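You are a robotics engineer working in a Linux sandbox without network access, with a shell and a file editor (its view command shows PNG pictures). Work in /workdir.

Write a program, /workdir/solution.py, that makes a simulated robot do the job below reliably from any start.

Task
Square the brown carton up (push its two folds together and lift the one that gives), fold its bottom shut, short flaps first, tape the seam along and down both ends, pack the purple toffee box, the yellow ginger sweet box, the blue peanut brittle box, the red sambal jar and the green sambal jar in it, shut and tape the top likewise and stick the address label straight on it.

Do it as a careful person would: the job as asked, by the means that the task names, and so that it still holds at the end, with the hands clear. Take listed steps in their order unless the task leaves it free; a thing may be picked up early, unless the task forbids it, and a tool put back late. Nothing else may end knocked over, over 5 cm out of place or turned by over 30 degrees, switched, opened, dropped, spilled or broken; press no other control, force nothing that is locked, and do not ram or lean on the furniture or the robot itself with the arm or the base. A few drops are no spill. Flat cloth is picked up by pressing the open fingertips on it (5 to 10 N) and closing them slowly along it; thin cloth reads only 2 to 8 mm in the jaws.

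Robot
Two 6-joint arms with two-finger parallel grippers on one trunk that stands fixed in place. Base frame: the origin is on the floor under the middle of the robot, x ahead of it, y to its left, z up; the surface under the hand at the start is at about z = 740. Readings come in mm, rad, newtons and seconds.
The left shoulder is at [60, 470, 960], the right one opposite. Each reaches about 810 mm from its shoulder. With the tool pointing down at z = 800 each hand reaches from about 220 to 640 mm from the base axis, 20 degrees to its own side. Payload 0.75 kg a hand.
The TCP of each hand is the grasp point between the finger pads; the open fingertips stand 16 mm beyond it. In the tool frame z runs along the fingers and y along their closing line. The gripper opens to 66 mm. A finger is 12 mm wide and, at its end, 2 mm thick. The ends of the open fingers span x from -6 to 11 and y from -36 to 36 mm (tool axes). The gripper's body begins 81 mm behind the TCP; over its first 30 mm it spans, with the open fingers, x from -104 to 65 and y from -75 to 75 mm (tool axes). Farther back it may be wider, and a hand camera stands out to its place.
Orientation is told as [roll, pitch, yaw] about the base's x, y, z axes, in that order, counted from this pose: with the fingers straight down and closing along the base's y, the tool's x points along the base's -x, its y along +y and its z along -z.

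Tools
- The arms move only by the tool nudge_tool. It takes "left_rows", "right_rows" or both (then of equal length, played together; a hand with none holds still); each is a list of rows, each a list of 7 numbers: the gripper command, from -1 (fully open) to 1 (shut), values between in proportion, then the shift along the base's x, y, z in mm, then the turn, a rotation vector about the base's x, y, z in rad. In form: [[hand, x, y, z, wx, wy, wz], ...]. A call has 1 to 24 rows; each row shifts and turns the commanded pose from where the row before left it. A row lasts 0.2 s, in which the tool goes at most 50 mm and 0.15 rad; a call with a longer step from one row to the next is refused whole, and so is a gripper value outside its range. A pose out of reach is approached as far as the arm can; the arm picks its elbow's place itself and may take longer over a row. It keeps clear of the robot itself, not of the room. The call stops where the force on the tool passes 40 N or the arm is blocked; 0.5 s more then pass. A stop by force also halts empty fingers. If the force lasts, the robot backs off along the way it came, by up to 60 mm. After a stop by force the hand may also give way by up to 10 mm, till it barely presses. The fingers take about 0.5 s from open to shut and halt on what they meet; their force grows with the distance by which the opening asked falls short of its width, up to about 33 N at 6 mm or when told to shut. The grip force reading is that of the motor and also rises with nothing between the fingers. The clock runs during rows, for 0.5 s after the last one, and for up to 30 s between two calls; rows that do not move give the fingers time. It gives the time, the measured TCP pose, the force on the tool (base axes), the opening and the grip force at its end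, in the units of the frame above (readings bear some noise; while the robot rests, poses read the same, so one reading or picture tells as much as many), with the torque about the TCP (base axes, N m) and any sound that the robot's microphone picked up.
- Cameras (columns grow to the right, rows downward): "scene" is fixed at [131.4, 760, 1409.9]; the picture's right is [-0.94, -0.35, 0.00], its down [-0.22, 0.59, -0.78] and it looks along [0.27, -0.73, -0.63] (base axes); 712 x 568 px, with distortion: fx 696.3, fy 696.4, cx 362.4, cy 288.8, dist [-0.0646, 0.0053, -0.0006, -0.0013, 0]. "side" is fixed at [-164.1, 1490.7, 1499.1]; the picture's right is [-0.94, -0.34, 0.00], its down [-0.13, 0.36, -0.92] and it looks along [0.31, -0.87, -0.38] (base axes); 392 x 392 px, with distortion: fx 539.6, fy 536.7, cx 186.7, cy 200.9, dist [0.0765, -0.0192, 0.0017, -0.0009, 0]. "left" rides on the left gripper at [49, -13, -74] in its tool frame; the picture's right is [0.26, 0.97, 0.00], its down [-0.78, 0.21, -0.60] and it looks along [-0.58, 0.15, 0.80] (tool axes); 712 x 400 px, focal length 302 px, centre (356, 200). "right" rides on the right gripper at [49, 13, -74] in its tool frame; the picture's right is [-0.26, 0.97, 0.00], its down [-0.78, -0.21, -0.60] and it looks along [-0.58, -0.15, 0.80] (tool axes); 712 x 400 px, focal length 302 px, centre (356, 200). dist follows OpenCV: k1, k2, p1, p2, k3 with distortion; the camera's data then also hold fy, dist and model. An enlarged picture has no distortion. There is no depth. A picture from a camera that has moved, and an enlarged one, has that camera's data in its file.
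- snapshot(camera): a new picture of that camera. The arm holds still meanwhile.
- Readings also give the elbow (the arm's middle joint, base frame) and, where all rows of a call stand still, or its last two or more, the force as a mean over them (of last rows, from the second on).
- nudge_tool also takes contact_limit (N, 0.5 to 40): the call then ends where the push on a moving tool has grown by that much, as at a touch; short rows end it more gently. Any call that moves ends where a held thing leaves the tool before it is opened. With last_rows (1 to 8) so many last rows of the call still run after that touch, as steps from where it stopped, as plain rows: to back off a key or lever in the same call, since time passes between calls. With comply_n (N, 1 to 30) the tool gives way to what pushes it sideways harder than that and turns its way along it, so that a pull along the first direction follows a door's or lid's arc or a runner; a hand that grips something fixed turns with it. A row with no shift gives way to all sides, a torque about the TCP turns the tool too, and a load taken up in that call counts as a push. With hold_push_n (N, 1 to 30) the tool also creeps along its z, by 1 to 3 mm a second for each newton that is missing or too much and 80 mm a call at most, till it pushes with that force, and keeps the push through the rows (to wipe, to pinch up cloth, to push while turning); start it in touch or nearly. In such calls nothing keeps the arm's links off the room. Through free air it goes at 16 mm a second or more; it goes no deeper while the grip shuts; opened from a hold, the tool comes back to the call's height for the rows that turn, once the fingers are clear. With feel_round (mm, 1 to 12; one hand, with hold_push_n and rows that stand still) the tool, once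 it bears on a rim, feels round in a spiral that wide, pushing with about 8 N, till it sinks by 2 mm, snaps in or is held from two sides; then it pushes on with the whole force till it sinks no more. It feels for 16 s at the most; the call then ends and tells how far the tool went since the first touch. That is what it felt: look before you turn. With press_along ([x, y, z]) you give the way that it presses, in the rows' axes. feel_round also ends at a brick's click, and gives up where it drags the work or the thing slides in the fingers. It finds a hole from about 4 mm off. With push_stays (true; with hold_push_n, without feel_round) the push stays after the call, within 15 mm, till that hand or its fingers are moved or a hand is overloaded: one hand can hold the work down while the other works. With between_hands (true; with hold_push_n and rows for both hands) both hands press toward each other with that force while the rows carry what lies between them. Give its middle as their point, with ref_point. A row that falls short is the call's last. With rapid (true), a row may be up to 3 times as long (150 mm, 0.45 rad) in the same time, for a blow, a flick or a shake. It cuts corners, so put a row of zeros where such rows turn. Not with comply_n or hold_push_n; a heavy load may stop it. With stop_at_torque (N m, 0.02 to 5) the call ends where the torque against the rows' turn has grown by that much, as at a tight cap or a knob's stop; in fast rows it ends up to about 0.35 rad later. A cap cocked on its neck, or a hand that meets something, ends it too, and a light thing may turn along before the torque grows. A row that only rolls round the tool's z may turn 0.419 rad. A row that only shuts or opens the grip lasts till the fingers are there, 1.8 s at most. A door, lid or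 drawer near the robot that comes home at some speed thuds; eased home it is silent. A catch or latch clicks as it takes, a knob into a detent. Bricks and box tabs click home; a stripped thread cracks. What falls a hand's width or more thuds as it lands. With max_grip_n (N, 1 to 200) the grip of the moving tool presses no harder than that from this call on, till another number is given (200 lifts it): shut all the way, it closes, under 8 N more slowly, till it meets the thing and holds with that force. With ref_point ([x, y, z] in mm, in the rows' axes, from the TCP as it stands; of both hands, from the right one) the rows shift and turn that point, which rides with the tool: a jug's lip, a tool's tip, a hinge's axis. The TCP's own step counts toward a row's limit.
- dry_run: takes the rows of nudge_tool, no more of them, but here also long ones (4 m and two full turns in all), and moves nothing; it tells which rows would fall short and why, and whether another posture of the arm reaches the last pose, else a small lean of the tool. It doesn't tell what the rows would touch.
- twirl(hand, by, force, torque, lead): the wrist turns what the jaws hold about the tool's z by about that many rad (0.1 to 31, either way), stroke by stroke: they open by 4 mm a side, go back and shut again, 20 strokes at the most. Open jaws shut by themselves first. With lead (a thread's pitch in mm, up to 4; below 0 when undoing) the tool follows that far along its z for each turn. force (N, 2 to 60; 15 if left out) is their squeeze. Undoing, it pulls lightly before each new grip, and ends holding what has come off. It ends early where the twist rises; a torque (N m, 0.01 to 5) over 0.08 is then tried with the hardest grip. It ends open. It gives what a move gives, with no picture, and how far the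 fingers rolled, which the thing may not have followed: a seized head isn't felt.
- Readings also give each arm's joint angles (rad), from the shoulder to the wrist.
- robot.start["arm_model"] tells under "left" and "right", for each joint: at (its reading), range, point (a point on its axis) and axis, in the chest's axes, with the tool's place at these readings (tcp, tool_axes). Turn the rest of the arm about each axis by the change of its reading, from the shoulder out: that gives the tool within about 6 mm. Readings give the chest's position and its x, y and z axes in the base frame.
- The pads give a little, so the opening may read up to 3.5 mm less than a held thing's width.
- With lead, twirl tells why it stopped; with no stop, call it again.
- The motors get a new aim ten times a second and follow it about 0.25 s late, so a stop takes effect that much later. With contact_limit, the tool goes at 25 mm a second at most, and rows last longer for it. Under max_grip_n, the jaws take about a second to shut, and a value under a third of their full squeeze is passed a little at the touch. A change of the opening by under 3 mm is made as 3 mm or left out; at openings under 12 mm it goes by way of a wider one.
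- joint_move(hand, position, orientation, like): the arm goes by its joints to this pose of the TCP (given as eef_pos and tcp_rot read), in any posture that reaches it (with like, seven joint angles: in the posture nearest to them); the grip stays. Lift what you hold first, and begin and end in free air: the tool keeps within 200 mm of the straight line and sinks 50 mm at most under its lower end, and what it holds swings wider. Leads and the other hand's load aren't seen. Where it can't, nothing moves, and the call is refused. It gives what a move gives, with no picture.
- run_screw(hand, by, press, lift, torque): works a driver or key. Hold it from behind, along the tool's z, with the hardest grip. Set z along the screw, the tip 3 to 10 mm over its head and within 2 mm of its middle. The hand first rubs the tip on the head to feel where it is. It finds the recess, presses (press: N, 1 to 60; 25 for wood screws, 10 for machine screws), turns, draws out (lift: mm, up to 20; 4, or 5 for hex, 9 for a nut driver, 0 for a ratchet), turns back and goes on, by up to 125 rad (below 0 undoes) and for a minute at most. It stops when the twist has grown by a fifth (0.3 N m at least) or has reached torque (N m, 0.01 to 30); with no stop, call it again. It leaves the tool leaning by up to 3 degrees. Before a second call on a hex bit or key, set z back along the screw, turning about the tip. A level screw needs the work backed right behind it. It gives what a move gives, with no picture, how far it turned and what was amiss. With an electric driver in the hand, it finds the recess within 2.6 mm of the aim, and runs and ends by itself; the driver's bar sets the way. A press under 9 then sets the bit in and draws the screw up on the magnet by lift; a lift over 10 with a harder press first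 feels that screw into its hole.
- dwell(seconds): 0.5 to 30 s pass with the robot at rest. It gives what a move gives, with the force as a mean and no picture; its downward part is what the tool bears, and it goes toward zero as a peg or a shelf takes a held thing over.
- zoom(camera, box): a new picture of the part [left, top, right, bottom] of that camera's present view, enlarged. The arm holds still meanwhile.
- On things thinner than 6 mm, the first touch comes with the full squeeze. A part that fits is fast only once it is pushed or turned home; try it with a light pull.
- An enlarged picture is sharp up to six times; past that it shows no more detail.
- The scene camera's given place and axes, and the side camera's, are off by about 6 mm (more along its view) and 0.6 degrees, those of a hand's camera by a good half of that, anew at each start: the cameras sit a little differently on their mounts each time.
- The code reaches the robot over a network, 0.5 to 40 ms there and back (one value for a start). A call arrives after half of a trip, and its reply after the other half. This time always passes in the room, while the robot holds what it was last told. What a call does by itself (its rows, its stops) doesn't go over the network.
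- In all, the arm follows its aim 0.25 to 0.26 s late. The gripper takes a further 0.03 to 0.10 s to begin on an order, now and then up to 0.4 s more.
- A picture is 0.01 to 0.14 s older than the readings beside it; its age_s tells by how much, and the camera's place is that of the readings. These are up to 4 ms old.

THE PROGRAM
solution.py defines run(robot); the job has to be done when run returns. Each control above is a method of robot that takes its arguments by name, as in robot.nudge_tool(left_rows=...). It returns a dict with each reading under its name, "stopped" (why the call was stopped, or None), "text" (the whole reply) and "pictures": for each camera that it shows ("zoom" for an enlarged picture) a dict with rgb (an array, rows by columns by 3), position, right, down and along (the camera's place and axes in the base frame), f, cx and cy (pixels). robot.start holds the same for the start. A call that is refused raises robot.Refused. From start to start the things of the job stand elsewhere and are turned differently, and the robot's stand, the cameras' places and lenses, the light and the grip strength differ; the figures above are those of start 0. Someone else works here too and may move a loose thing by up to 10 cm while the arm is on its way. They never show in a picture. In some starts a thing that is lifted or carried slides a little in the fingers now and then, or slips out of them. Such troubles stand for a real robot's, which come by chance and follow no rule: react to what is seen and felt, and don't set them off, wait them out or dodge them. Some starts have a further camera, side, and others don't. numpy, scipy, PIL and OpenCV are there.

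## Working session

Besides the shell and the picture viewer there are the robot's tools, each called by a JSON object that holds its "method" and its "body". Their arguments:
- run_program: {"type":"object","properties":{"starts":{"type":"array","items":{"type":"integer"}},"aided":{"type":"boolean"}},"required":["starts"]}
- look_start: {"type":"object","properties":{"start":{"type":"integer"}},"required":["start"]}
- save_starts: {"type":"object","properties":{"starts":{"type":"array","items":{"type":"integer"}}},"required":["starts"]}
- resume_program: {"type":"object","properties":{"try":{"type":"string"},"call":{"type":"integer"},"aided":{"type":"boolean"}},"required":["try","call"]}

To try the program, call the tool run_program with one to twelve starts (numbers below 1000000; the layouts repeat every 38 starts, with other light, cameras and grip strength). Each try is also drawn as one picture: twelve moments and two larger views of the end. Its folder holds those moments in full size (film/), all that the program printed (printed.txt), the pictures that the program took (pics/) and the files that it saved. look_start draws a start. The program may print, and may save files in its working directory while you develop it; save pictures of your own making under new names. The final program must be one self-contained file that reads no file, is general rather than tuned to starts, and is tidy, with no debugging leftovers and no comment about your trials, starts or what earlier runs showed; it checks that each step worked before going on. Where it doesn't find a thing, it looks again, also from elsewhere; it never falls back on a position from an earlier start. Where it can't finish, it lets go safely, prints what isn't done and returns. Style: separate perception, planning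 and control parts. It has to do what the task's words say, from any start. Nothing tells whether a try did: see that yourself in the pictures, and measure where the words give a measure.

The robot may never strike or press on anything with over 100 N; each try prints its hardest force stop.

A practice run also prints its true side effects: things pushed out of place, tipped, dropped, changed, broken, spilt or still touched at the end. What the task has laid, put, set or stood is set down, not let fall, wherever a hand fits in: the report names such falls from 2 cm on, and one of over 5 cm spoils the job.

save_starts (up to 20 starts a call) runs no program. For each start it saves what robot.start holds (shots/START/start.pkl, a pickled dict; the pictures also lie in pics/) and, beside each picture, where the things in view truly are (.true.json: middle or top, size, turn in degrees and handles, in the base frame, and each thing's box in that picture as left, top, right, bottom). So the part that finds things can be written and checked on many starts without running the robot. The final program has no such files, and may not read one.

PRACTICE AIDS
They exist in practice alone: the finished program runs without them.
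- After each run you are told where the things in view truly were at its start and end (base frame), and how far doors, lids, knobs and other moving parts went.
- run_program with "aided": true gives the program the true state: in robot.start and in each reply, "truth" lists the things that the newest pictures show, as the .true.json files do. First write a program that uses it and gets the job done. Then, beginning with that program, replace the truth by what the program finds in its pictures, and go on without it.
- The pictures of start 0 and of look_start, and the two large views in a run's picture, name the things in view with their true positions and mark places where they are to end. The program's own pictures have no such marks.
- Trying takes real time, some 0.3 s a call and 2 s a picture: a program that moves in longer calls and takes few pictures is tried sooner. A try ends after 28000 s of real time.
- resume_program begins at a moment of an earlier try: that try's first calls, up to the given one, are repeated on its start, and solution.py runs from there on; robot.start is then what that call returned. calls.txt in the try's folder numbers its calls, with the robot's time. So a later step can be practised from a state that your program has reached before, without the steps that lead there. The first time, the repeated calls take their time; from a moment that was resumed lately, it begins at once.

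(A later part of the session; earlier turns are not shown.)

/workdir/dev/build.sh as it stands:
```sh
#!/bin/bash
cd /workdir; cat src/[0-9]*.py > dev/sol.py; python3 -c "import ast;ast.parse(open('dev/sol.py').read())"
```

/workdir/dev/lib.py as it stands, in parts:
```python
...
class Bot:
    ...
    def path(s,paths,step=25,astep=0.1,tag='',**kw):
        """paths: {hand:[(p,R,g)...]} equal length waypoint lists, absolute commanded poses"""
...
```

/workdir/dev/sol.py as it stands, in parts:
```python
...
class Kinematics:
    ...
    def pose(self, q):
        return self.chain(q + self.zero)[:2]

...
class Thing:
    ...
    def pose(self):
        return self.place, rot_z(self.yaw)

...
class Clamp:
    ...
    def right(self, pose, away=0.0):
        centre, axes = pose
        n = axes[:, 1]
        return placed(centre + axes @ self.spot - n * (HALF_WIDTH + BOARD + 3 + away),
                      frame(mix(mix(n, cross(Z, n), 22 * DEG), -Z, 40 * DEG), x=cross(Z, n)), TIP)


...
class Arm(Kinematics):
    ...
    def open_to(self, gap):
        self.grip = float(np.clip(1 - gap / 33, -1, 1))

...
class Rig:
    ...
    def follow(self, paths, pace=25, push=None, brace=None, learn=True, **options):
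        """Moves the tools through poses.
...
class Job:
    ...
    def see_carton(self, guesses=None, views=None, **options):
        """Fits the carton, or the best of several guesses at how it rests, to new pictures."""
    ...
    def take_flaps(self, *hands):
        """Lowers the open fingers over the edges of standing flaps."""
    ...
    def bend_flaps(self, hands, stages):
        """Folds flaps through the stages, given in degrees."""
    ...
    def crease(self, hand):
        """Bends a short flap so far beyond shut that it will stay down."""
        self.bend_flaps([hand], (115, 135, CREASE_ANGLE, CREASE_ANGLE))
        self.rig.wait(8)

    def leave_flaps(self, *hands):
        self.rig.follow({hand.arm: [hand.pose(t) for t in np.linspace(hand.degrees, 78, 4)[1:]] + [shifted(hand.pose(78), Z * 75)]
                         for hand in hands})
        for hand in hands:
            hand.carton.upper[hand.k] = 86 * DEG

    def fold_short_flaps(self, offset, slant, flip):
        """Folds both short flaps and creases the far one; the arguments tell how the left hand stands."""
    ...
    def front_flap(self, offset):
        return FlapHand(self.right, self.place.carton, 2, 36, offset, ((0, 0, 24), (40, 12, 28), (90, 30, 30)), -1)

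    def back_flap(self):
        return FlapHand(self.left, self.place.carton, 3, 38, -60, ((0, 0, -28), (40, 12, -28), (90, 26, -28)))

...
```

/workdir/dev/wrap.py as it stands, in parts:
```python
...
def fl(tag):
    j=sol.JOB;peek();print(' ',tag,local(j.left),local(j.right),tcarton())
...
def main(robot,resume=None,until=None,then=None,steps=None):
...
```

```bash
cd /workdir; cat src/40_control.py
```

```text
# ======================================================================================================
# Control
# ======================================================================================================

STIFFNESS = vec(80, 260, 215, 55, 100, 22) * 1000
TORQUE_NOISE = vec(400, 600, 800, 200, 700, 50)
FRICTION = vec(0.23, 0.6, 0.47, 0.16, 0.13, 0.28) * DEG
SAG = vec(0, 0.69, 0.69, 0.67, 0.4, 0) * DEG
OVERTRAVEL = vec(0, 0, 0.13, 0, 0, 0)


class Arm(Kinematics):
    """An arm with its readings and with what it has been told. `point` is the spot of the tool that is steered."""

    def __init__(self, side):
        super().__init__(side)
        self.side, self.point = side, TIP
        self.q = self.sent = self.goal = self.last = None
        self.bias, self.sense = np.zeros(6), np.zeros(6)
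        self.depth = self.effort = 0.0
        self.grip = -1.0
        self.width = self.squeeze = 0.0
        self.force, self.torque = np.zeros(3), np.zeros(3)
        self.load, self.weight, self.held_width, self.source = np.zeros((0, 4)), 0.0, 0.0, None

    def read(self, reply):
        self.q = np.delete(np.array(reply[self.side + "_joint angles"], float), 2)
        self.width, self.squeeze = reply[self.side + "_grip_width"], reply[self.side + "_finger_force"]
        self.force, self.torque = vec(*reply[self.side + "_contact_force"]), vec(*reply[self.side + "_wrist_torque"]) * 1000

    def forget_aim(self):
        self.sent, self.goal, self.last = self.q.copy(), self.q.copy(), self.q.copy()
        self.bias, self.depth, self.effort = np.zeros(6), 0.0, 0.0

    def hold(self, load, weight=0.0, point=TIP):
        """Notes what the fingers hold, as balls in the tool's frame, and where they took it."""
        self.load, self.weight, self.point = load, weight, point
        self.held_width, self.source = self.held_width or self.width, self.source or self.aim

    def unload(self):
        self.load, self.weight, self.point, self.held_width, self.source = np.zeros((0, 4)), 0.0, TIP, 0.0, None

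    def open_to(self, gap):
        self.grip = float(np.clip(1 - gap / 33, -1, 1))

    @property
    def now(self):
        return self.pose(self.q)

    @property
    def aim(self):
        return self.pose(self.goal)

    @property
    def where(self):
        p, axes = self.now
        return p + axes @ self.point

    @property
    def miss(self):
        """From where the steered point is to where it should be."""
        p, axes = self.aim
        return p + axes @ self.point - self.where

    def levers(self, q, local):
        """How a point of the tool moves with each joint."""
        p, tool, elbow, wrist, axes = self.chain(q)
        return np.cross(axes, p + tool @ local - [self.shoulder, self.shoulder, elbow, wrist, wrist, wrist])

    def load_torques(self, q):
        return self.levers(q, self.load[0, :3])[:, 2] * self.weight if self.weight else 0.0

    def command(self, q, force=np.zeros(3)):
        """The angles to ask for so that the soft joints come to q, against their friction and a force to exert."""
        self.sense = np.clip(self.sense + (q + self.bias - self.last) / (0.25 * DEG), -1, 1)
        self.last = q + self.bias
        weights = np.r_[self.levers(q, -Z * WRIST)[:3, 2] / FOREARM, self.levers(q, 0 * Z)[3:, 2] / WRIST]
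        torques = self.levers(q, self.point) @ force + self.load_torques(q)
        return np.clip(self.last + SAG * weights + self.sense * FRICTION + torques / STIFFNESS, JOINT_LOW - OVERTRAVEL, JOINT_HIGH)

    @property
    def felt(self):
        """The force on the steered point. With a long load it is best told from the joints that have least friction."""
        if not self.weight:
            return self.force
        torques = self.levers(self.q, 0 * Z) @ self.force + np.array(self.chain(self.q)[4]) @ self.torque + self.load_torques(self.q)
        levers = self.levers(self.q, self.point) / TORQUE_NOISE[:, None]
        return np.linalg.solve(levers.T @ levers + np.eye(3) / 16, levers.T @ (torques / TORQUE_NOISE))

    def correct(self, push=None):
        """Learns from the last move. Along a push the aim follows the tool, and the force is corrected instead."""
        goal, miss = self.goal, self.miss
        if push is not None:
            along, newtons = push
            self.depth = float(np.clip(-miss @ along, -40, 40))
            self.effort = float(np.clip(self.effort + 0.5 * (newtons + self.felt @ along), -8, 6))
            aside = miss + along * self.depth
            goal = self.nearest(goal, shifted(self.aim, along * self.depth - aside / max(1, norm(aside) / 3)), self.point)
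        elif self.force @ unit(miss + 1e-9) < -22:
            return
        self.bias = np.clip(self.bias + 0.7 * (goal - self.q), -0.1, 0.1)


class Rig:
    """Both arms. The joints are soft, so every call ends with a correction for the next one."""

    def __init__(self, robot):
        self.robot = robot
        self.left, self.right = self.arms = [Arm(side) for side in SIDES]
        self.heard = ""
        self.take(robot.start)
        self.regain(*self.arms)

    def other(self, arm):
        return self.right if arm is self.left else self.left

    def take(self, reply):
        for arm in self.arms:
            arm.read(reply)
        self.heard += "".join(line for line in reply["text"].split("\n") if line.startswith("heard"))

    def wait(self, seconds):
        self.take(self.robot.dwell(seconds=seconds))

    def regain(self, *arms):
        """Tells the arms to be where they are, so that their commanded poses are known."""
        for arm in arms:
            arm.forget_aim()
            sent = arm.command(arm.q)
            p, axes = arm.read_pose(sent)
            angles = Rotation.from_matrix(axes * (-1, 1, -1)).as_euler("xyz")
            try:
                self.take(self.robot.joint_move(hand=arm.side, position=p.tolist(), orientation=angles.tolist(),
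                                                like=np.insert(sent, 2, 0).tolist()))
                arm.sent = sent
            except self.robot.Refused:
                pass

    def play(self, ways, pace, tries=3, **options):
        """Takes the arms through their joint waypoints together, at `pace` mm a row at most."""
        steps = {arm: [arm.sent] for arm in ways}
        for goals in zip(*ways.values()):
            count = max(self._row_count(arm, steps[arm][-1], q, pace) for arm, q in zip(ways, goals))
            for arm, q in zip(ways, goals):
                steps[arm] += list(np.linspace(steps[arm][-1], q, count + 1)[1:])
        for first in range(0, len(next(iter(steps.values()))) - 1, 24):
            rows = {}
            for arm in ways:
                poses = [arm.read_pose(q) for q in steps[arm][first:first + 25]]
                rows[arm.side + "_rows"] = [[arm.grip, *map(float, b[0] - a[0]), *map(float, rotvec(b[1] @ a[1].T))]
                                            for a, b in zip(poses, poses[1:])]
                arm.sent = steps[arm][first:first + 25][-1]
            reply = self.robot.nudge_tool(**rows, **options)
            self.take(reply)
            stopped = reply["stopped"] or ""
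            slip = re.search(r"row (\d+) .(\w+) hand.: the held thing left", stopped)
            short = re.search(r"row (\d+): [^;]*; short by (?!0\.)", reply["text"])
            empty = [arm for arm in ways if arm.width < 0.4 * arm.held_width - 0.5 or slip and slip[2] == arm.side and len(arm.load)]
            if not stopped and not short and not empty:
                continue
            aims = {arm: (arm.goal, arm.bias) for arm in ways}
            self.regain(*ways)
            if empty:
                empty[0].unload()
                raise Slip("the " + empty[0].side + " hand has lost what it held")
            if stopped and not slip or not tries:
                raise Touch("an arm could not go on: " + (stopped or "it is at the end of its reach"))
            for arm in ways:
                arm.goal, arm.bias = aims[arm]
            inset = 0.03 * (4 - tries) * (not slip)
            rest = {arm: np.clip(steps[arm][first + int((slip or short)[1]):], JOINT_LOW - OVERTRAVEL + inset, JOINT_HIGH - inset)
                    for arm in ways}
            return self.play(rest, pace, tries - 1, **options)

    @staticmethod
    def _row_count(arm, a, b, pace):
        poses = [arm.read_pose(q) for q in np.linspace(a, b, 9)]
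        need = max(max(norm(n[0] - p[0]) / pace, norm(rotvec(n[1] @ p[1].T)) / min(0.14, pace / 200))
                   for p, n in zip(poses, poses[1:]))
        return max(1, int(np.ceil(8 * need)), int(np.ceil(np.abs(a - b).max() / 0.2)))

    def swing(self, ways, pace=46):
        """Moves through free air by joint waypoints."""
        for arm, way in ways.items():
            arm.bias, arm.depth, arm.effort, arm.goal = arm.bias * (0, 0.4, 0.4, 0, 0, 0), 0.0, 0.0, way[-1]
        self.play({arm: [arm.command(q) for q in way] for arm, way in ways.items()}, pace)
        for arm in ways:
            arm.correct()

    def follow(self, paths, pace=25, push=None, brace=None, learn=True, **options):
        """Moves the tools through poses.

        `push` maps an arm to a direction and the force to keep along it, `brace` to a force that it will have to exert.
        """
        push, brace, ways = push or {}, brace or {}, {arm: [] for arm in paths}
        for arm, poses in paths.items():
            along, newtons = push.get(arm, (np.zeros(3), 0.0))
            if arm not in push:
                arm.depth = arm.effort = 0.0
            for pose in poses:
                arm.goal = arm.nearest(arm.goal, pose, arm.point)
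                deeper = arm.nearest(arm.goal, shifted(pose, along * arm.depth), arm.point)
                ways[arm].append(arm.command(deeper, along * (newtons + arm.effort) + brace.get(arm, 0)))
        self.play(ways, pace, **options)
        for arm in paths if learn else ():
            arm.correct(push.get(arm))

    def line(self, goals, pace=25, push=None, brace=None, **options):
        """Moves the tools straight to their poses."""
        count = max(max(norm(pose[0] - arm.aim[0]) / 40, norm(rotvec(pose[1] @ arm.aim[1].T)) / 0.25)
                    for arm, pose in goals.items())
        shares = np.linspace(0, 1, int(count) + 2)[1:]
        self.follow({arm: [blend(arm.aim, pose, t) for t in shares] for arm, pose in goals.items()}, pace, push, brace, **options)

    def feel(self, arm, pose, newtons):
        """Moves a tool straight to a pose unless it meets something; tells whether it got there."""
        try:
            self.line({arm: pose}, contact_limit=newtons)
        except Touch:
            return False
        return True

    def settle(self, *arms, within=2.0, tries=4):
        """Corrects until the tools are where they should be."""
        for _ in range(tries):
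            off = [arm for arm in arms if norm(arm.miss) > within or np.abs(arm.goal - arm.q).max() > within / 60]
            if not off:
                return
            self.follow({arm: [arm.aim] for arm in off})

    def press(self, push, tries=4):
        """Pushes the tools on from where they should be until they bear on something."""
        for _ in range(tries):
            before = {arm: arm.depth for arm in push}
            self.follow({arm: [arm.aim] for arm in push}, push=push)
            if all(abs(arm.depth - before[arm]) < 1.5 for arm in push):
                return

    @staticmethod
    def ease(*arms):
        """Ends the arms' pushes: their aims stay where the pushes have taken the tools."""
        for arm in arms:
            arm.goal = arm.nearest(arm.goal, shifted(arm.aim, -arm.miss), arm.point)
            arm.depth = arm.effort = 0.0

    def set_fingers(self, gaps, newtons=200):
        """Opens or shuts fingers while the tools stand still."""
        for arm, gap in gaps.items():
            arm.open_to(gap)
        self.play({arm: [arm.sent] * (2 if newtons == 200 else 5) for arm in gaps}, 25, max_grip_n=newtons)
        if 0 in gaps.values():
            self.wait(0.5)

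    def go(self, arm, q, obstacles, wanted=35.0, pace=46):
        """Takes an arm round the obstacles and the other arm to these joint angles."""
        other = self.other(arm)
        self.swing({arm: plan_route(arm, np.asarray(q, float), obstacles, arm_balls(other, other.q), wanted)}, pace)


class Eyes:
    """The cameras, with what is known of their errors."""

    def __init__(self, rig):
        self.rig, self.errors, self.gains = rig, {}, {}

    def look(self, source):
        arm = dict(zip(SIDES, self.rig.arms)).get(source)
        view = View(self.rig.robot.snapshot(camera=source)["pictures"][source], source, arm, self.gains.get(source, 1.0))
        if self.errors:
            view.place, view.axes = view.corrected(self.errors[source], arm)
        return view

    def look_all(self):
        return [self.look(source) for source in ("scene",) + SIDES]

    def calibrate(self, views):
        """Learns the errors of cameras and joints from the views and corrects these; returns points seen in them."""
        arms = dict(zip(SIDES, self.rig.arms))
        self.gains = {source: white_balance([v for v in views if v.source == source]) for source in ("scene",) + SIDES}
        for view in views:
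            view.colours = sort_colours(view.rgb * self.gains[view.source])
        calibration = Calibration(views, arms)
        if calibration.agree.sum() < 200:
            raise Trouble("the pictures have too little in common to calibrate the arms")
        self.errors = calibration.errors
        for view in views:
            view.place, view.axes = view.corrected(self.errors[view.source], arms.get(view.source))
        for side, arm in arms.items():
            arm.zero = self.errors[side][6:]
        return calibration.points
```

```bash
cd /workdir/dev; ls ../runs/125_start53/pics | grep png | tr '\n' ' '; cat sheet.py
```

```text
000_left.png 000_right.png 000_scene.png 000_side.png 008_left.png 009_right.png 013_left.png 014_right.png 017_left.png 018_right.png 019_scene.png 022_left.png 023_right.png 027_left.png 028_right.png 031_left.png 032_right.png 036_left.png 037_right.png 038_scene.png 041_left.png 042_right.png 046_left.png 047_right.png 050_left.png 051_right.png 055_left.png 056_right.png 057_scene.png 061_left.png 062_right.png 066_right.png 067_scene.png 071_left.png 086_left.png 103_left.png 113_scene.png 116_left.png 117_scene.png 118_scene.png 120_left.png 134_left.png 149_left.png 161_scene.png 164_left.png 165_scene.png 168_left.png 169_scene.png 170_scene.png 172_left.png 185_scene.png 186_left.png 187_right.png 201_scene.png 202_left.png 203_right.png 211_scene.png 213_scene.png 215_scene.png 217_scene.png 219_scene.png 221_scene.png 223_scene.png 225_scene.png 227_scene.png 229_scene.png 231_scene.png 233_scene.png 235_scene.png 238_scene.png 240_scene.png 242_scene.png 244_scene.png 246_scene.png 252_scene.png 253_left.png 254_right.png 267_scene.png 268_left.png 269_right.png 273_scene.png 275_scene.png 277_scene.png 279_scene.png 281_scene.png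 283_scene.png 285_scene.png 287_scene.png 289_scene.png 292_scene.png 294_scene.png 296_scene.png 298_scene.png 300_scene.png 303_scene.png 304_left.png 305_right.png 309_scene.png 311_scene.png 313_scene.png 315_scene.png 317_scene.png 319_scene.png 321_scene.png 328_scene.png 330_scene.png 332_scene.png 333_left.png 334_right.png 336_scene.png 338_scene.png 340_scene.png 342_scene.png 344_scene.png 346_right.png 347_scene.png 357_scene.png import sys,cv2,glob,numpy as np
run=sys.argv[1];w=int(sys.argv[2]);ims=[]
for n in sys.argv[3:]:
    p=glob.glob(f'/workdir/runs/{run}/pics/{int(n):03d}_*.png')[0];im=cv2.imread(p);h=w*9//16;k=min(w/im.shape[1],h/im.shape[0]);im=cv2.resize(im,None,fx=k,fy=k,interpolation=cv2.INTER_AREA)
    o=np.zeros((h,w,3),np.uint8);o[:im.shape[0],:im.shape[1]]=im[:h,:w];cv2.putText(o,p.split('/')[-1][:-4],(4,14),0,.45,(0,255,255),1);ims.append(o)
n=max(1,1500//w);ims+=[ims[0]*0]*(-len(ims)%n)
cv2.imwrite('/workdir/dev/v.png',np.vstack([np.hstack(ims[i:i+n]) for i in range(0,len(ims),n)]))
```

```bash
cd /workdir/dev; cat > crop.py <<'E'
import sys,cv2,glob,numpy as np
run=sys.argv[1];x0,y0,x1,y1=map(int,sys.argv[2].split(','));ims=[]
for n in sys.argv[3:]:
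    p=glob.glob(f'/workdir/runs/{run}/pics/{int(n):03d}_*.png')[0];im=cv2.imread(p)[y0:y1,x0:x1];im=cv2.resize(im,(480,480*(y1-y0)//(x1-x0)),interpolation=cv2.INTER_CUBIC)
    cv2.putText(im,p.split('/')[-1][:-4],(4,14),0,.45,(0,255,255),1);ims.append(im)
n=3;ims+=[ims[0]*0]*(-len(ims)%n)
cv2.imwrite('/workdir/dev/v.png',np.vstack([np.hstack(ims[i:i+n]) for i in range(0,len(ims),n)]))
E
python3 crop.py 125_start53 300,130,560,330 309 315 321 328 330 332
```

```text
(no output)
```

View /workdir/dev/v.png

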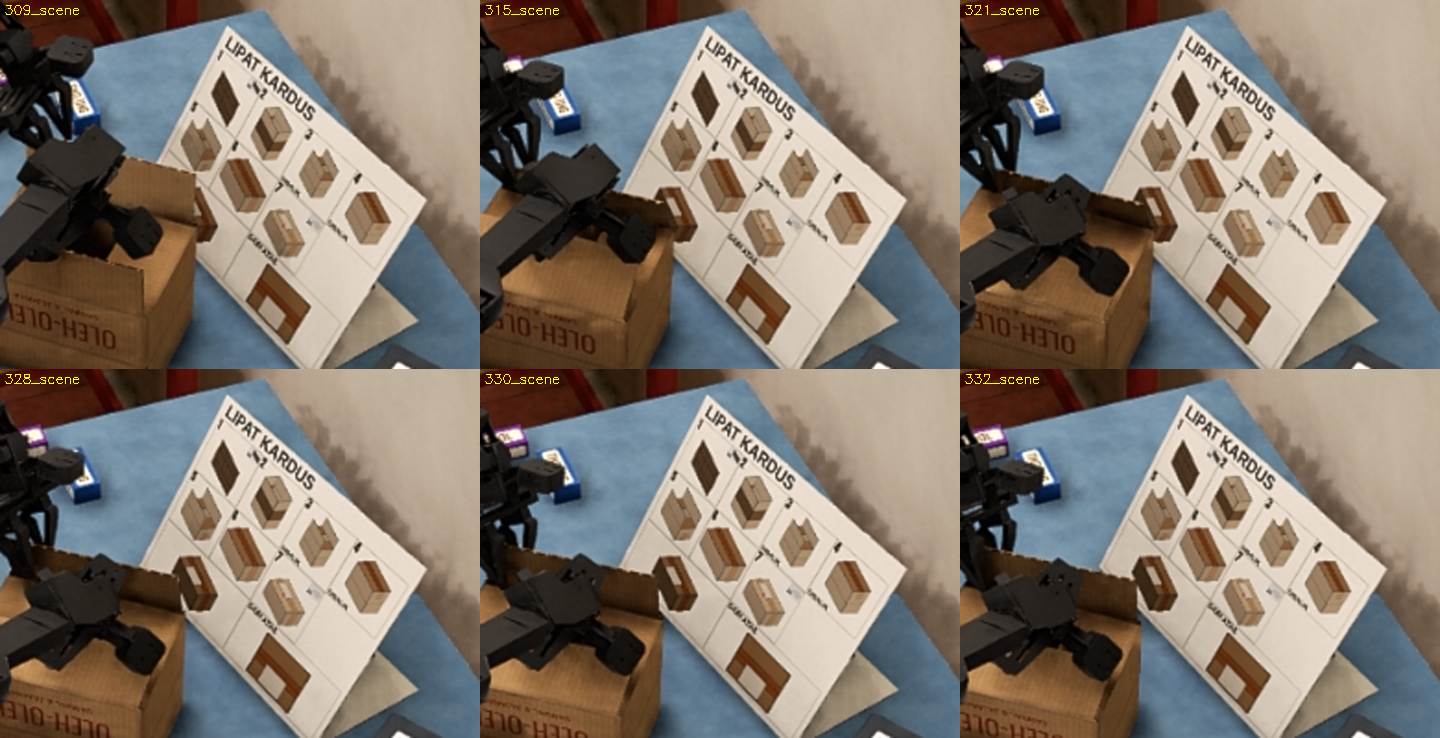

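```bash
cd /workdir; cat dev/wrap.py; cat dev/r.sh; cat src/24_carton.py; sed -n '/def see_carton/,/^    def [a-z_]*(self.*$/p' src/52_square.py
```

```text
"""development wrapper: counts calls, keeps the truth, pickles the job after each step"""
import sys,pickle,time,traceback,glob
import sol
from sol import *
np.set_printoptions(precision=1,suppress=True,linewidth=170)
GIVEUP=True;TRUTH={};FRESH=set()
class Proxy:
    def __init__(s,r,n=0): s._r=r;s.n=n;s.start=r.start;s.Refused=r.Refused;s.t=r.start.get('time',0);s.note(r.start)
    def note(s,o):
        if 'truth' in o:
            FRESH.clear()
            for t in o['truth']: TRUTH[t['name']]=t;FRESH.add(t['name'])
        s.t=o.get('time',s.t);return o
    def __getattr__(s,k):
        f=getattr(s._r,k)
        def g(**kw):
            s.n+=1;o=s.note(f(**kw))
            ex=[l for l in o['text'].split('\n') if 'reach' in l or 'short' in l or l.startswith('heard') and 'rip' not in l]
            if o.get('stopped') or ex: print(f'  [{s.n}]',o.get('stopped') or '',' / '.join(ex)[:200])
            return o
        return g
REC=[]
_take=Rig.take
def take(self,reply):
    _take(self,reply)
    for a in self.arms:
        if a.sent is not None: REC.append((a.side,a.sent.copy(),a.q.copy(),a.force.copy(),np.array(reply[a.side+'_wrist_torque'])))
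        if a.sent is not None and not reply.get('stopped'):
            lag=norm(a.read_pose(a.sent)[0]-a.read_pose(a.q)[0])
            if lag>72 and not getattr(a,"idle",0): print(f'  LAG {a.side} {lag:.0f}')
Rig.take=take
def save(job,name):
    pickle.dump(REC,open('rec.pkl','wb'))
    r=job.rig.robot;held=[o for o in vars(job).values() if getattr(o,'robot',None) is r]
    for o in held: o.robot=None
    pickle.dump((job,r.n,TRUTH),open(f'st_{name}.pkl','wb'))
    for o in held: o.robot=r
def load(spec):
    run,name=spec.split(':');return pickle.load(open(glob.glob(f'/workdir/runs/{run}*/st_{name}.pkl')[0],'rb'))
def tcarton():
    T=TRUTH;c=T.get('brown carton')
    if not c: return ''
    g=lambda n:(f"{T['brown carton '+n]['now']:.0f}" if 'brown carton '+n in T else '?')+('' if 'brown carton '+n in FRESH else '~')
    return f"T{[int(x) for x in c['centre']]} {c['yaw']:.0f}/{c['tilt']} w{g('left wall')},{g('right wall')} B "+' '.join(g(a+' bottom flap') for a in ('left','right','front','back'))+' T '+' '.join(g(a+' top flap') for a in ('left','right','front','back'))
def tthings(job):
    o=''
    for t in job.place.goods+[job.place.blank]:
        n=t.name if 'flat' not in t.name else 'brown carton';T=TRUTH.get(n)
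        if T: o+=f" {n[:4]}{t.place[:2].round()}{(t.place-vec(*T['centre'])-(heading(T['yaw']*DEG)*85 if 'brown' in n else 0))[:2].round()}{'' if n in FRESH else '~'}"
    return o.replace('.','')
def wall():
    w=[(TRUTH[n]['now'] if 'back' not in n else 180-TRUTH[n]['now']) for n in ('brown carton left wall','brown carton right wall','brown carton back wall') if n in FRESH]
    return w[0] if w else -1
def found(t,p,s):
    t.found=(round(float(p)),round(float(s),2))
    if 'gun' in t.name: print('   gunfound',t.found)
def peek():
    sol.JOB.rig.robot.snapshot(camera='scene')
def sq(tag,val,miss):
    j=sol.JOB;I=lambda v:np.round(v).astype(int)
    if tag in 'lawe': peek()
    c=TRUTH['brown carton'];print(tag,val,'R',I(j.right.where),miss,I(j.right.force),'L',I(j.left.where),I(j.left.force),f"th{wall():.0f} t{c['tilt']}",I(c['centre']),c['yaw'])
def mcarton(c=None):
    c=c or sol.JOB.place.carton;I=lambda v:np.round(v).astype(int)
    return f'M{I(c.centre)} yaw{c.yaw/DEG:.0f} cor{c.corner/DEG:.0f} up{I(c.upper/DEG)} lo{I(c.lower/DEG)} sh{getattr(c,"share",0):.2f}'
def seen():
    print('  ',mcarton(),'|',tcarton())
def local(arm):
    c=sol.JOB.place.carton;I=lambda v:np.round(v).astype(int);return f"{arm.side[0].upper()}{I((arm.where-c.centre)@c.axes)}m{I(arm.miss@c.axes)}F{I(arm.force@c.axes)}"
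def fl(tag):
    j=sol.JOB;peek();print(' ',tag,local(j.left),local(j.right),tcarton())
def say(*a): print('  ',*[round(float(x),2) if isinstance(x,(float,np.floating)) else x for x in a])
def true_frame():
    c=TRUTH['brown carton'];m=sol.JOB.place.carton;yaw=m.yaw+wrap(c['yaw']*DEG-m.yaw,np.pi);R=rot_z(yaw);p=vec(*c['centre'])
    return p+R[:,1]*85*np.sign((m.centre-p)@R[:,1]),R
def tp(tag):
    j=sol.JOB;peek();r=j.right;o=''
    if 'red tape gun' in FRESH:
        g=TRUTH['red tape gun'];C=vec(*g['centre']);G=r.now[1]@j.gun_hand.seat[1]
        G=rot(cross(G@unit([93.6,17,0]),unit(C-vec(*g['handles'][0]))))@G;p,R=true_frame()
        o=f"true{np.round((C+G@vec(141,-50,0)-p)@R).astype(int)} ax{np.round(G[:,2]@R/DEG).astype(int)[[0,2]]} t{np.arctan2(G[:,0]@R[:,0],-G[2,0])/DEG:.0f}"
    t=tcarton().split(' T ')[0]
    print(' ',np.round(tag).astype(int) if isinstance(tag,tuple) else tag,local(r).split('F')[0],'f',r.felt@j.place.carton.axes,o,f'w{r.width:.0f}',t.split(' w')[0],news())
HEARD=[0]
def news():
    h=sol.JOB.rig.heard;o=h[HEARD[0]:];HEARD[0]=len(h);return o.replace('heard:','')
def snap(*c):
    for x in c: sol.JOB.rig.robot.snapshot(camera=x)
def main(robot,resume=None,until=None,then=None,steps=None):
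    sys.stdout=open('log.txt','w',buffering=1);t0=time.time();todo=[f.__name__ for f,_ in STEPS]
    if resume:
        job,n,T=load(resume);TRUTH.update(T);p=Proxy(robot,n)
        for o in vars(job).values():
            if hasattr(o,'robot'): o.robot=p
        for a in job.rig.arms: a.read(robot.start);a.held_width=getattr(a,'held_width',0);a.source=getattr(a,'source',None)
        name=resume.split(':')[1]
        if not hasattr(job,'gun_home'): job.gun_home=None
        job.place.gun.telling=2
        if not hasattr(job,'work'): job.work=WORK_PLACES[0]
        name={'place_blank':'clear_room'}.get(name,name)
        for g in getattr(job.place,'piece',{}).values(): g.colour=COLOURS.index(g.name.split()[0])
        if not hasattr(job.place,'piece'):
            G=make_goods();job.place.piece={g.name.split()[0]:g for g in G}
            for o in job.place.goods: g=job.place.piece[o.name.split()[0]];g.place,g.yaw,g.level=o.place,o.yaw,o.level
            job.place.goods=[job.place.piece[o.name.split()[0]] for o in job.place.goods]
        if job.place.label.place[0]>850: job.place.label.place=at_height(T['address label']['centre'],TABLE)
        if name in todo: todo=todo[todo.index(name)+1:]
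    else: p=Proxy(robot);job=Job(p)
    if steps is not None: todo=steps
    sol.DEV=sys.modules[__name__];sol.JOB=job
    try:
        for name in todo:
            getattr(job,name)();save(job,name);print(f'== {name} call {p.n} sim {p.t:.0f} real {time.time()-t0:.0f}',tcarton())
            if name==until: break
        if then: then(job);save(job,'then');print('== then',p.n)
    except Exception:
        import traceback as tb;e=sys.exc_info();print('FAIL',repr(e[1])[:160],'@',' > '.join(f'{f.name}:{f.lineno}' for f in tb.extract_tb(e[2])[1:]));save(job,'fail');print('== fail',p.n)
        for c in ('scene',): p.snapshot(camera=c);print(tcarton())
        if GIVEUP: job.give_up();print('gave up')
def zoom(half=150):
    j=sol.JOB;v=j.eyes.look('scene');px,d=v.project(j.place.carton.centre);h=half*v.focal[0]/d
    j.rig.robot.zoom(camera='scene',box=[int(x) for x in np.clip((px[0]-h*1.2,px[1]-h,px[0]+h*1.2,px[1]+h),0,(711,567,711,567))])
def cl(pose):
    j=sol.JOB;peek();T=TRUTH;I=lambda v:np.round(v).astype(int)
    f=[T[n] for n in FRESH if 'back' in n and 'flap' in n or 'front' in n and 'flap' in n];w=[T[n] for n in FRESH if 'wall' in n]
    if not f or not w or 'brown carton' not in FRESH: return print('  ?')
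    s=vec(*f[0]['axis']);s*=np.sign(s@pose[1][:,0]);z=vec(*w[0]['axis']);z*=np.sign(z@pose[1][:,2]);R=frame(z,x=s);c=vec(*T['brown carton']['centre'])+R[:,1]*86.8
    p,A=j.left.now;tips=[(p+A@vec(2.5,k*34,16)-c)@R for k in (-1,1)]
    print('  err',I(c-pose[0]),'rot',I(rotvec(R@pose[1].T)@pose[1]/DEG),'L',I(tips[0]),I(tips[1]),'R',I((j.right.where-c)@R),'F',I(j.left.force),I(j.right.force))
def pk(tag,thing):
    j=sol.JOB;snap('left' if tag=='out' else 'scene');T=TRUTH[thing.name];c=j.place.carton
    if tag in('slip','seen'): return print('  SLIP' if tag=='slip' else '  seen',thing.name,j.left.where if tag=='slip' else (thing.place,thing.size,round(thing.yaw/DEG)),T['centre'],T['yaw'],T['tilt'],thing.name in FRESH)
    I=lambda v:np.round(v).astype(int)
    print(' ',thing.name[:4],tag,local(j.left),f'w{j.left.width:.0f}',I((vec(*T['centre'])-c.centre)@c.axes),T['yaw'],T['tilt'],'' if thing.name in FRESH else '~',tcarton().split(' w')[0])

def zoomat(p,half=110,src='scene'):
    j=sol.JOB;v=j.eyes.look(src);px,d=v.project(p);h=half*v.focal[0]/d
    j.rig.robot.zoom(camera=src,box=[int(x) for x in np.clip((px[0]-h*1.2,px[1]-h,px[0]+h*1.2,px[1]+h),0,(711,567,711,567))])
def lb(tag):
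    j=sol.JOB;r=j.right;I=lambda v:np.round(v).astype(int);zoomat(r.where+r.now[1][:,2]*30 if tag!='end' else j.place.carton.centre+Z*50);T=TRUTH['address label']
    print(' ',tag,'R',I(r.where),I(r.miss),I(r.force),f'w{r.width:.1f}',I(T['centre']),T['yaw'],T['tilt'],T['foot_top_z'],'' if 'address label' in FRESH else '~',I(TRUTH['label feeder']['centre']))
def wallzoom(k=-1):
    c=sol.JOB.place.carton;zoomat(c.at(110*k,0,35),70)
#!/bin/bash
# r.sh "run:step ..." [until]: solution.py resumes from the saved job of the same start
cat > /workdir/solution.py <<F
import sys,os;sys.path.insert(0,'/workdir/dev')
from wrap import *
def run(robot):
    s=os.getcwd().split('_')[-1];spec=[x for x in "$1".split() if glob.glob(f'/workdir/runs/{x.split(":")[0]}_{s}')]
    main(robot,resume=spec[0].replace(':',f'_{s}:') if spec else None,until="$2" or None)
F
bash /workdir/dev/build.sh
BOARD, HALF_LENGTH, HALF_WIDTH, HALF_HEIGHT, FLAP = 3.7, 120.0, 85.0, 50.5, 85.0
END, TOP = HALF_LENGTH + BOARD, HALF_HEIGHT + 2.5
SHORT, LONG = (0, 1), (2, 3)
BALANCE = vec(7, 0, 16)
CARD_LIKING = liking(card=1, orange=0.3, red=0, yellow=0, purple=0, green=0, blue=-0.3, other=-0.3)
ACROSS_TAPE = np.arange(-66, 66.1, 2.0)


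def redness(view, grid):
    """For each row of points across a seam, how much redder its middle is than its sides, as tape makes it."""
    rgb = view.rgb_at(grid).astype(np.float32) + 5
    red = np.ma.masked_array(np.log(rgb[..., 0] / rgb[..., 1]), ~np.isin(view.colours_at(grid), (CARD, ORANGE, OTHER)))
    middle, beside = (np.ma.median(red[:, part], axis=1) for part in (abs(ACROSS_TAPE) < 13, abs(ACROSS_TAPE) > 37))
    return (middle - beside).filled(0)


class Carton:
    """The carton as twelve boards. Its x runs along the seam and its z toward the flaps that count as upper.

    Sides 0 and 1 are the short ones at -x and +x, sides 2 and 3 the long ones at -y and +y. `corner` is the
    angle from x to the short walls. A flap's angle is 0 when it is in line with its wall and 90 degrees when shut.
    """

    def __init__(self, centre, axes, corner):
        self.centre, self.axes, self.corner = centre, axes, corner
        self.upper, self.lower = np.zeros(4), np.zeros(4)
        self.score = self.share = 0.0

    @property
    def yaw(self):
        return np.arctan2(self.axes[1, 0], self.axes[0, 0])

    @property
    def pose(self):
        return self.centre, self.axes

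    def at(self, along, across, up):
        return self.centre + self.axes @ vec(along, across, up)

    def side(self, k):
        """The middle of a wall's inner face, its outward normal and the direction along it."""
        sign, long, short = 2 * (k % 2) - 1, self.axes[:, 0], self.axes @ heading(self.corner)
        if k in SHORT:
            return self.centre + long * sign * HALF_LENGTH, cross(short, self.axes[:, 2]) * sign, short
        return self.centre + short * sign * HALF_WIDTH, self.axes[:, 1] * sign, long

    def flap(self, k, angle, end=1):
        """The middle of a flap's hinge, the direction to its free edge and the normal of its outer face."""
        middle, outward, _ = self.side(k)
        up = self.axes[:, 2] * end
        return middle + up * (HALF_HEIGHT - 3.5 * (k in SHORT)), mix(up, -outward, angle), mix(outward, up, angle)

    def boards(self):
        """The middles of the boards, their axes (as rows) and their sizes."""
        boards = []
        for k in range(4):
            middle, outward, along = self.side(k)
            span = 2 * (HALF_WIDTH if k in SHORT else HALF_LENGTH)
            boards.append((middle + outward * BOARD / 2, (along, self.axes[:, 2], outward), (span, 2 * HALF_HEIGHT, BOARD)))
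            for end, angles in ((1, self.upper), (-1, self.lower)):
                hinge, onward, normal = self.flap(k, angles[k], end)
                boards.append((hinge + onward * FLAP / 2 + normal * BOARD / 2, (along, onward, normal),
                               (span - 12 * (k in SHORT), FLAP, BOARD)))
        return (np.array(part) for part in zip(*boards))

    def parts(self):
        middles, axes, sizes = self.boards()
        return middles[:, None] + (box_corners(1.0)[None] * sizes[:, None]) @ axes

    def distance(self, points):
        middles, axes, sizes = self.boards()
        beyond = np.abs(np.einsum("bij,bnj->bni", axes, points[None] - middles[:, None])) - sizes[:, None] / 2
        return (np.linalg.norm(np.maximum(beyond, 0), axis=2) + np.minimum(beyond.max(axis=2), 0)).min(axis=0)

    def changed(self, shift=(0, 0, 0), turn=0.0, corner=0.0, upper=0.0, lower=0.0):
        other = Carton(self.centre + shift, rot_z(turn) @ self.axes, self.corner + corner)
        if abs(self.axes[2, 1]) > 0.9:
            other.centre = at_height(other.centre, TABLE + BOARD + HALF_WIDTH * np.sin(other.corner))
        other.upper, other.lower = self.upper + upper, self.lower + lower
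        return other

    def fitted(self, views, corner=False, flaps=(), reach=12.0):
        """The carton moved on the table, and bent where that is asked for, until its outline suits the views."""
        evidence, flaps = Evidence(views, CARD_LIKING), list(flaps)

        def variant(values):
            upper, values = np.zeros(4), np.r_[values, np.zeros(5)]
            upper[flaps] = values[3 + corner:][:len(flaps)]
            return self.changed(flat(values), values[2], values[3] * corner, upper)

        values = best_values(lambda v: evidence.score(variant(v).parts()), np.zeros(3), (reach, reach, reach / 120))
        steps = np.r_[4, 4, 0.03, [0.08] * corner, [0.15] * len(flaps)]
        if len(steps) > 3:
            values = best_values(lambda v: evidence.score(variant(v).parts()), np.r_[values, 0 * steps[3:]], steps, 5.0, 3)
        return variant(values).rated(evidence)

    def rated(self, evidence):
        pixels, self.share = evidence.support(self.parts())
        self.score = evidence.score(self.parts()) * (pixels > 3000 and self.share > 0.85)
        return self

    def rolled(self, angle, about, shift=0.0):
        """The carton with its far end turned up by the angle."""
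        other = self.changed()
        other.centre, other.axes = shifted(turned(self.pose, rot(-self.axes[:, 1] * angle), about), shift)
        return other

    @property
    def roll(self):
        """The angle by which the far end has been turned up from upright."""
        return np.arctan2(self.axes[:, 2] @ cross(Z, self.axes[:, 1]), self.axes[2, 2])

    def resting(self, roll):
        """The carton on the table at this roll."""
        other = self.rolled(roll - self.roll, self.at(*BALANCE))
        other.centre[2] += TABLE - other.parts()[..., 2].min()
        return other

    def settled(self, lying):
        """The open carton on the table, on a long wall or on its lower flaps."""
        height = BOARD + HALF_WIDTH if lying else FLAP + HALF_HEIGHT
        return Carton(at_height(self.centre, TABLE + height), rot_z(self.yaw) @ rot(X * lying * np.pi / 2), self.corner)

    def swung(self, views):
        """The carton that hangs between the hands, turned until its outline suits the views."""
        evidence, along = Evidence(views, CARD_LIKING), cross(self.axes[:, 1], Z)

        def variant(values):
            return self.rolled(values[0], self.at(*BALANCE), along * values[1] + Z * values[2])

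        def score(values):
            return evidence.score(variant(values).parts())

        start = max((vec(angle * DEG, 0, 0) for angle in range(0, 360, 10)), key=score)
        return variant(best_values(score, start, (0.1, 5, 5), 30.0)).rated(evidence)

    def holds(self, thing, view):
        """Tells whether a view from above shows the thing's colour through the opening.

        In the brown light within, yellow is told only by its hue against that of the card.
        """
        window, mask = view.outline(np.array([slab(Z * HALF_HEIGHT, (2 * HALF_LENGTH - 10, 2 * HALF_WIDTH - 10, 0))]) @ self.axes.T + self.centre)
        colours = view.colours[window][mask > 0]
        seen = colours == thing.colour
        if thing.colour == YELLOW and CARD in colours:
            hue, strength, value = (part[window][mask > 0] for part in hues(view.rgb))
            seen |= (hue > np.median(hue[colours == CARD]) + 5) & (hue < 68) & (strength > 150) & (value > 60)
        DEV.say('holds', seen.sum())
        return seen.sum() > 300

    def grid(self, along, across, up):
        """Points of the carton's frame in rows and columns; one of the coordinates is a single number."""
        return self.centre + np.stack(np.meshgrid(along, across, up, indexing="ij"), -1).squeeze() @ self.axes.T

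    def bare_faces(self, near, far):
        """Where views of the two ends show no tape: on the near wall (-1), the top (0) or the far wall (1)."""
        top = np.max([redness(view, self.grid(np.arange(-108, 109, 6.0), ACROSS_TAPE, TOP)) for view in (near, far)], axis=0)
        walls = {end: redness(view, self.grid(END * end, ACROSS_TAPE, vec(14, 18, 32, 36)).swapaxes(0, 1))
                 for end, view in ((-1, near), (1, far))}
        DEV.say('tape', np.round(top * 100).astype(int), {k: np.round(v * 100) for k, v in walls.items()})
        return [face for face, red in {0: top, **walls}.items() if np.maximum(red[1:], red[:-1]).min() < 0.06]

    def right_way_up(self, views):
        """With only its bottom shut, the carton has the same outline when it is turned end over end; the tape tells which it is."""
        def tape(grid):
            return max(np.median(redness(view, grid)) for view in views)

        if abs(self.axes[2, 2]) > 0.9:
            return self.resting(np.pi * (tape(self.resting(np.pi).grid(np.arange(-108, 109, 6.0), ACROSS_TAPE, -TOP)) > 0.075))
        twins = self, self.rolled(np.pi, self.at(0, 0, FLAP / 2))
        return max(twins, key=lambda twin: tape(twin.grid(END * twin.axes[2, 0], ACROSS_TAPE, np.arange(-42, -15, 4.0)).swapaxes(0, 1)))

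    def on_seam(self, view):
        """The carton moved sideways and turned so that its seam is where a view from close above shows it."""
        along, across = np.arange(-100, 116, 2.0), np.arange(-36, 36, 0.5)
        grid = self.grid(along, across, TOP)
        shade = np.log(view.rgb_at(grid).mean(axis=2) + 10)
        card = np.isin(view.colours_at(grid), (CARD, ORANGE))
        ridge = np.minimum(np.roll(shade, 7, 1), np.roll(shade, -7, 1)) - shade
        ridge = cv2.blur(np.clip(ridge, 0, 0.5) * np.roll(card, 9, 1) * np.roll(card, -9, 1), (3, 1))
        lines = [(offset, slope) for offset in np.arange(-16, 16, 0.5) for slope in np.arange(-0.1, 0.1, 0.004)]
        scores = [ridge[np.arange(len(along)), np.searchsorted(across, offset + slope * along - 0.25)].mean() for offset, slope in lines]
        offset, slope = lines[int(np.argmax(scores))]
        DEV.say('seam', offset, slope / DEG, max(scores))
        return self.changed(self.axes[:, 1] * offset, slope) if max(scores) > 0.05 else self
    def see_carton(self, guesses=None, views=None, **options):
        """Fits the carton, or the best of several guesses at how it rests, to new pictures."""
        views = views or self.eyes.look_all()
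        for more in ({}, {"reach": 45}):
            best = max((guess.fitted(views, **{**options, **more}) for guess in guesses or [self.place.carton]), key=lambda c: c.score)
            if best.score > 0:
                self.place.carton = best
                DEV.seen()
                return best
        raise Trouble("the carton was not seen where it should be")
```

```bash
cd /workdir; cat > solution.py <<'E'
import sys,os;sys.path.insert(0,'/workdir/dev')
from wrap import *
def go(self):
    near, far = self.fold_short_flaps(-9, 1, -1)
    self.bend_flaps([far], (95,))
    self.crease(near)
    self.leave_flaps(near, far)
    self.see_carton()
    front, back = self.front_flap(-25), self.back_flap()
    front.radii = (0, 32), (66, 59)
    self.take_flaps(back, front)
    self.bend_flaps([front, back], (15, 32, 47))
    self.bend_flaps([front], (68, 88, 90))
    for front.gap in (29, 22, 15, 8):
        self.right.open_to(front.gap)
        self.rig.follow({self.right: [front.pose(90)]}, 6, brace={self.right: -Z * 9}, learn=False);fl(('gap',front.gap,self.right.width))
    self.rig.follow({self.right: [front.pose(90)]}, brace={self.right: -Z * 11});fl('pinned')
    self.bend_flaps([back], (52,57,62,68))
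def run(robot):
    main(robot,resume='125_start53:stand_up',steps=[],then=go)
E
bash dev/build.sh; grep -c . dev/sol.py; for s in 48 50 53 64 65 66 68 69 70 71 72 75; do echo $s; sed -n '/== stand_up/,/== shut_bottom/p' runs/125_start$s/log.txt | grep -E "^  (47|90|68) " | sed -n '1p;3p;4p' | cut -c1-150; done
```

```text
2236
48
  47 L[-61  23 103]m[-1 -3 -1]F[-3  5  5] R[-21 -27  94]m[-2  1  3]F[ 2 -4  3] T[342, -163, 876] -36/90 w88,88 B 91 89 58 40 T -0~ 0~ 1 0~
  90 L[-61  23 102]m[-1 -2  0]F[-1  4  6] R[-25 -10  64]m[ 4  0 -3]F[ 1 -4  7] T[342, -164, 876] -36/90 w88,88 B 91 90 90 41 T -0~ 0~ 2 0~
  68 L[-61   6  87]m[-2  1 -3]F[2 1 7] R[-26 -20  59]m[ 2 -2 -3]F[ 0  0 10] T[340, -166, 876] -36/90 w88,88 B 91 90 90 64 T -0~ 0~ 4 0~
50
  47 L[-60  23 103]m[-2 -2 -1]F[0 4 6] R[-20 -27  94]m[-3  0  3]F[ 3 -3  4] T[347, -156, 876] -35/90 w88,88 B 89 92 56 39 T 0~ 0~ 0 0~
  90 L[-60  22 103]m[-2 -2 -1]F[1 3 5] R[-26 -10  64]m[ 5  0 -3]F[ 2 -3  9] T[347, -156, 876] -35/90 w88,88 B 90 92 90 40 T 0~ 0~ -0 0~
  68 L[-61   5  87]m[-2  2 -3]F[2 0 8] R[-27 -21  59]m[ 3 -2 -3]F[ 0  1 11] T[345, -159, 876] -35/90 w88,88 B 90 92 90 63 T 0~ 0~ 3 0~
53
  47 L[-60  27 105]m[-2 -6 -3]F[1 6 6] R[-22 -28  92]m[-1  1  5]F[ 0 -2  5] T[330, -146, 876] -39/90 w88,88 B 92 91 55 26 T 0~ 0~ 4 0~
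  90 L[-60  26 105]m[-2 -6 -3]F[0 5 7] R[-23 -11  61]m[2 1 0]F[1 0 4] T[330, -147, 876] -39/90 w88,88 B 90 90 90 27 T 0~ 0~ 4 0~
  68 L[-61  11  85]m[-2 -4 -1]F[0 3 6] R[-23 -24  55]m[-1  1  1]F[ 1 -1  3] T[312, -176, 876] -38/90 w88,88 B 90 89 84 15 T 0~ 0~ 8~ -4
64
  47 L[-60  22 104]m[-2 -2 -2]F[1 4 7] R[-19 -27  92]m[-4  1  5]F[ 4 -1  5] T[347, -167, 876] -36/90 w88,88 B 93 89 56 38 T -0~ 0~ 2 2~
  90 L[-60  21 102]m[-2 -1  0]F[1 3 6] R[-24 -10  63]m[ 3  1 -2]F[ 2 -1  6] T[348, -167, 876] -36/90 w88,88 B 93 90 90 40 T -0~ 0~ 2 2~
  68 L[-61   4  87]m[-1  3 -3]F[3 0 7] R[-26 -22  56]m[ 2 -1 -1]F[1 1 7] T[344, -172, 876] -36/90 w88,88 B 93 90 90 61 T -0~ 0~ 6 2~
65
  47 L[-61  20 102]m[ 0  1 -1]F[-1  5  7] R[-22 -27  95]m[-1  1  2]F[ 3 -3  4] T[342, -158, 876] -34/90 w88,88 B 92 89 52 44 T 0~ 0~ -0 0~
  90 L[-61  19 102]m[0 2 0]F[0 2 7] R[-26 -10  62]m[ 5  0 -1]F[0 1 6] T[342, -158, 876] -34/90 w88,88 B 92 90 90 46 T 0~ 0~ -0 0~
  68 L[-62   6  84]m[-1  1  0]F[2 1 8] R[-26 -22  58]m[ 2 -1 -2]F[-1  2  7] T[337, -164, 876] -34/90 w88,88 B 92 90 90 65 T 0~ 0~ 5 0~
66
  47 L[-60  22 103]m[-2 -1 -1]F[0 4 6] R[-21 -26  92]m[-2  0  5]F[ 3 -2  3] T[340, -158, 876] -35/90 w88,88 B 91 89 58 40 T 0~ 0~ 2 0~
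  90 L[-60  21 103]m[-2  0 -1]F[0 5 6] R[-26 -10  63]m[ 5  0 -2]F[ 0 -1  8] T[340, -158, 876] -35/90 w88,88 B 91 90 90 41 T 0~ 0~ 2 0~
  68 L[-60   5  87]m[-2  2 -3]F[3 1 8] R[-26 -21  59]m[ 2 -2 -3]F[-1  2  8] T[337, -163, 876] -35/90 w88,88 B 91 90 90 62 T 0~ 0~ 6 0~
68
  47 L[-61  22 103]m[-1 -2 -1]F[-1  5  6] R[-21 -27  93]m[-2  0  4]F[ 4 -1  4] T[351, -162, 876] -34/90 w88,88 B 89 89 57 40 T 0~ 0~ 1 0~
  90 L[-60  22 102]m[-2 -2 -1]F[-1  4  6] R[-26 -11  63]m[ 5  1 -2]F[ 1 -1  6] T[351, -162, 876] -34/90 w88,88 B 90 90 90 41 T 0~ 0~ 1 0~
  68 L[-60   6  88]m[-2  1 -4]F[2 1 8] R[-26 -21  58]m[ 2 -2 -2]F[0 3 9] T[348, -166, 876] -34/90 w88,88 B 90 90 90 61 T 0~ 0~ 4 0~
69
  47 L[-60  25 103]m[-2 -4 -2]F[0 5 6] R[-21 -27  95]m[-2  0  2]F[ 2 -2  5] T[329, -107, 876] -38/90 w88,88 B 89 90 51 38 T 0~ 0~ 1 0~
  90 L[-60  23 103]m[-2 -2 -1]F[0 4 6] R[-22 -10  62]m[ 1  0 -1]F[0 1 7] T[329, -107, 876] -38/90 w88,88 B 90 90 90 39 T 0~ 0~ 1 0~
  68 L[-61   4  86]m[-1  4 -2]F[2 1 8] R[-24 -21  57]m[ 0 -1 -1]F[1 3 8] T[325, -112, 876] -38/90 w88,88 B 90 90 90 62 T 0~ 0~ 6 0~
70
  47 L[-62  21 102]m[0 0 0]F[0 3 6] R[-20 -28  96]m[-3  1  1]F[ 3 -4  5] T[335, -153, 876] -36/90 w88,88 B 90 89 53 44 T 0~ 0~ -0 0~
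  90 L[-61  20 102]m[-1  0  0]F[0 3 5] R[-24 -11  63]m[ 3  1 -2]F[1 0 7] T[335, -154, 876] -36/90 w88,88 B 90 90 90 45 T 0~ 0~ 0 0~
  68 L[-61   6  86]m[-1  1 -2]F[2 0 7] R[-25 -22  57]m[ 1 -1 -1]F[0 3 7] T[332, -158, 876] -36/90 w88,88 B 90 90 90 64 T 0~ 0~ 4 0~
71
  47 L[-61  22 103]m[-1 -1 -1]F[-1  5  7] R[-21 -27  93]m[-2  0  4]F[ 2 -2  4] T[342, -147, 876] -36/90 w88,88 B 94 94 56 40 T 0~ 0~ 1 0~
  90 L[-60  21 102]m[-2 -1  0]F[-2  3  6] R[-24 -10  65]m[ 3  0 -4]F[ 2 -2  9] T[342, -147, 876] -36/90 w88,88 B 94 94 90 41 T 0~ 0~ 1 0~
  68 L[-60   7  87]m[-3  0 -3]F[2 0 8] R[-25 -20  59]m[ 1 -2 -3]F[ 0  3 11] T[338, -151, 876] -36/90 w88,88 B 94 94 90 62 T 0~ 0~ 4 0~
72
  47 L[-61  21 103]m[-1  0 -1]F[-2  5  6] R[-20 -28  94]m[-3  1  3]F[ 4 -3  4] T[317, -117, 876] -35/90 w88,88 B 89 90 55 39 T -0~ 0~ 2 0~
  90 L[-61  20 102]m[ 0  1 -1]F[-1  3  6] R[-24 -10  63]m[ 3  1 -2]F[ 2 -1  7] T[317, -116, 876] -35/90 w88,88 B 90 90 90 40 T -0~ 0~ 2 0~
  68 L[-61   4  87]m[-2  3 -3]F[1 0 7] R[-26 -21  57]m[ 2 -1 -1]F[0 2 7] T[315, -120, 876] -35/90 w88,88 B 90 90 90 62 T -0~ 0~ 5 0~
75
  47 L[-61  22 103]m[-1 -1 -1]F[-1  5  6] R[-21 -27  96]m[-2  0  1]F[ 2 -4  3] T[345, -161, 876] -33/90 w88,88 B 91 89 55 44 T 0~ 0~ 1 0~
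  90 L[-61  22 101]m[-1 -1  0]F[-1  3  5] R[-24 -10  64]m[ 3  0 -3]F[ 1 -1  8] T[345, -162, 876] -33/90 w88,88 B 91 90 90 45 T 0~ 0~ 1 0~
  68 L[-61   6  84]m[-1  1  0]F[1 1 5] R[-25 -20  58]m[ 1 -2 -2]F[ 0  2 10] T[342, -166, 876] -33/90 w88,88 B 91 90 90 68 T 0~ 0~ 4 0~
```

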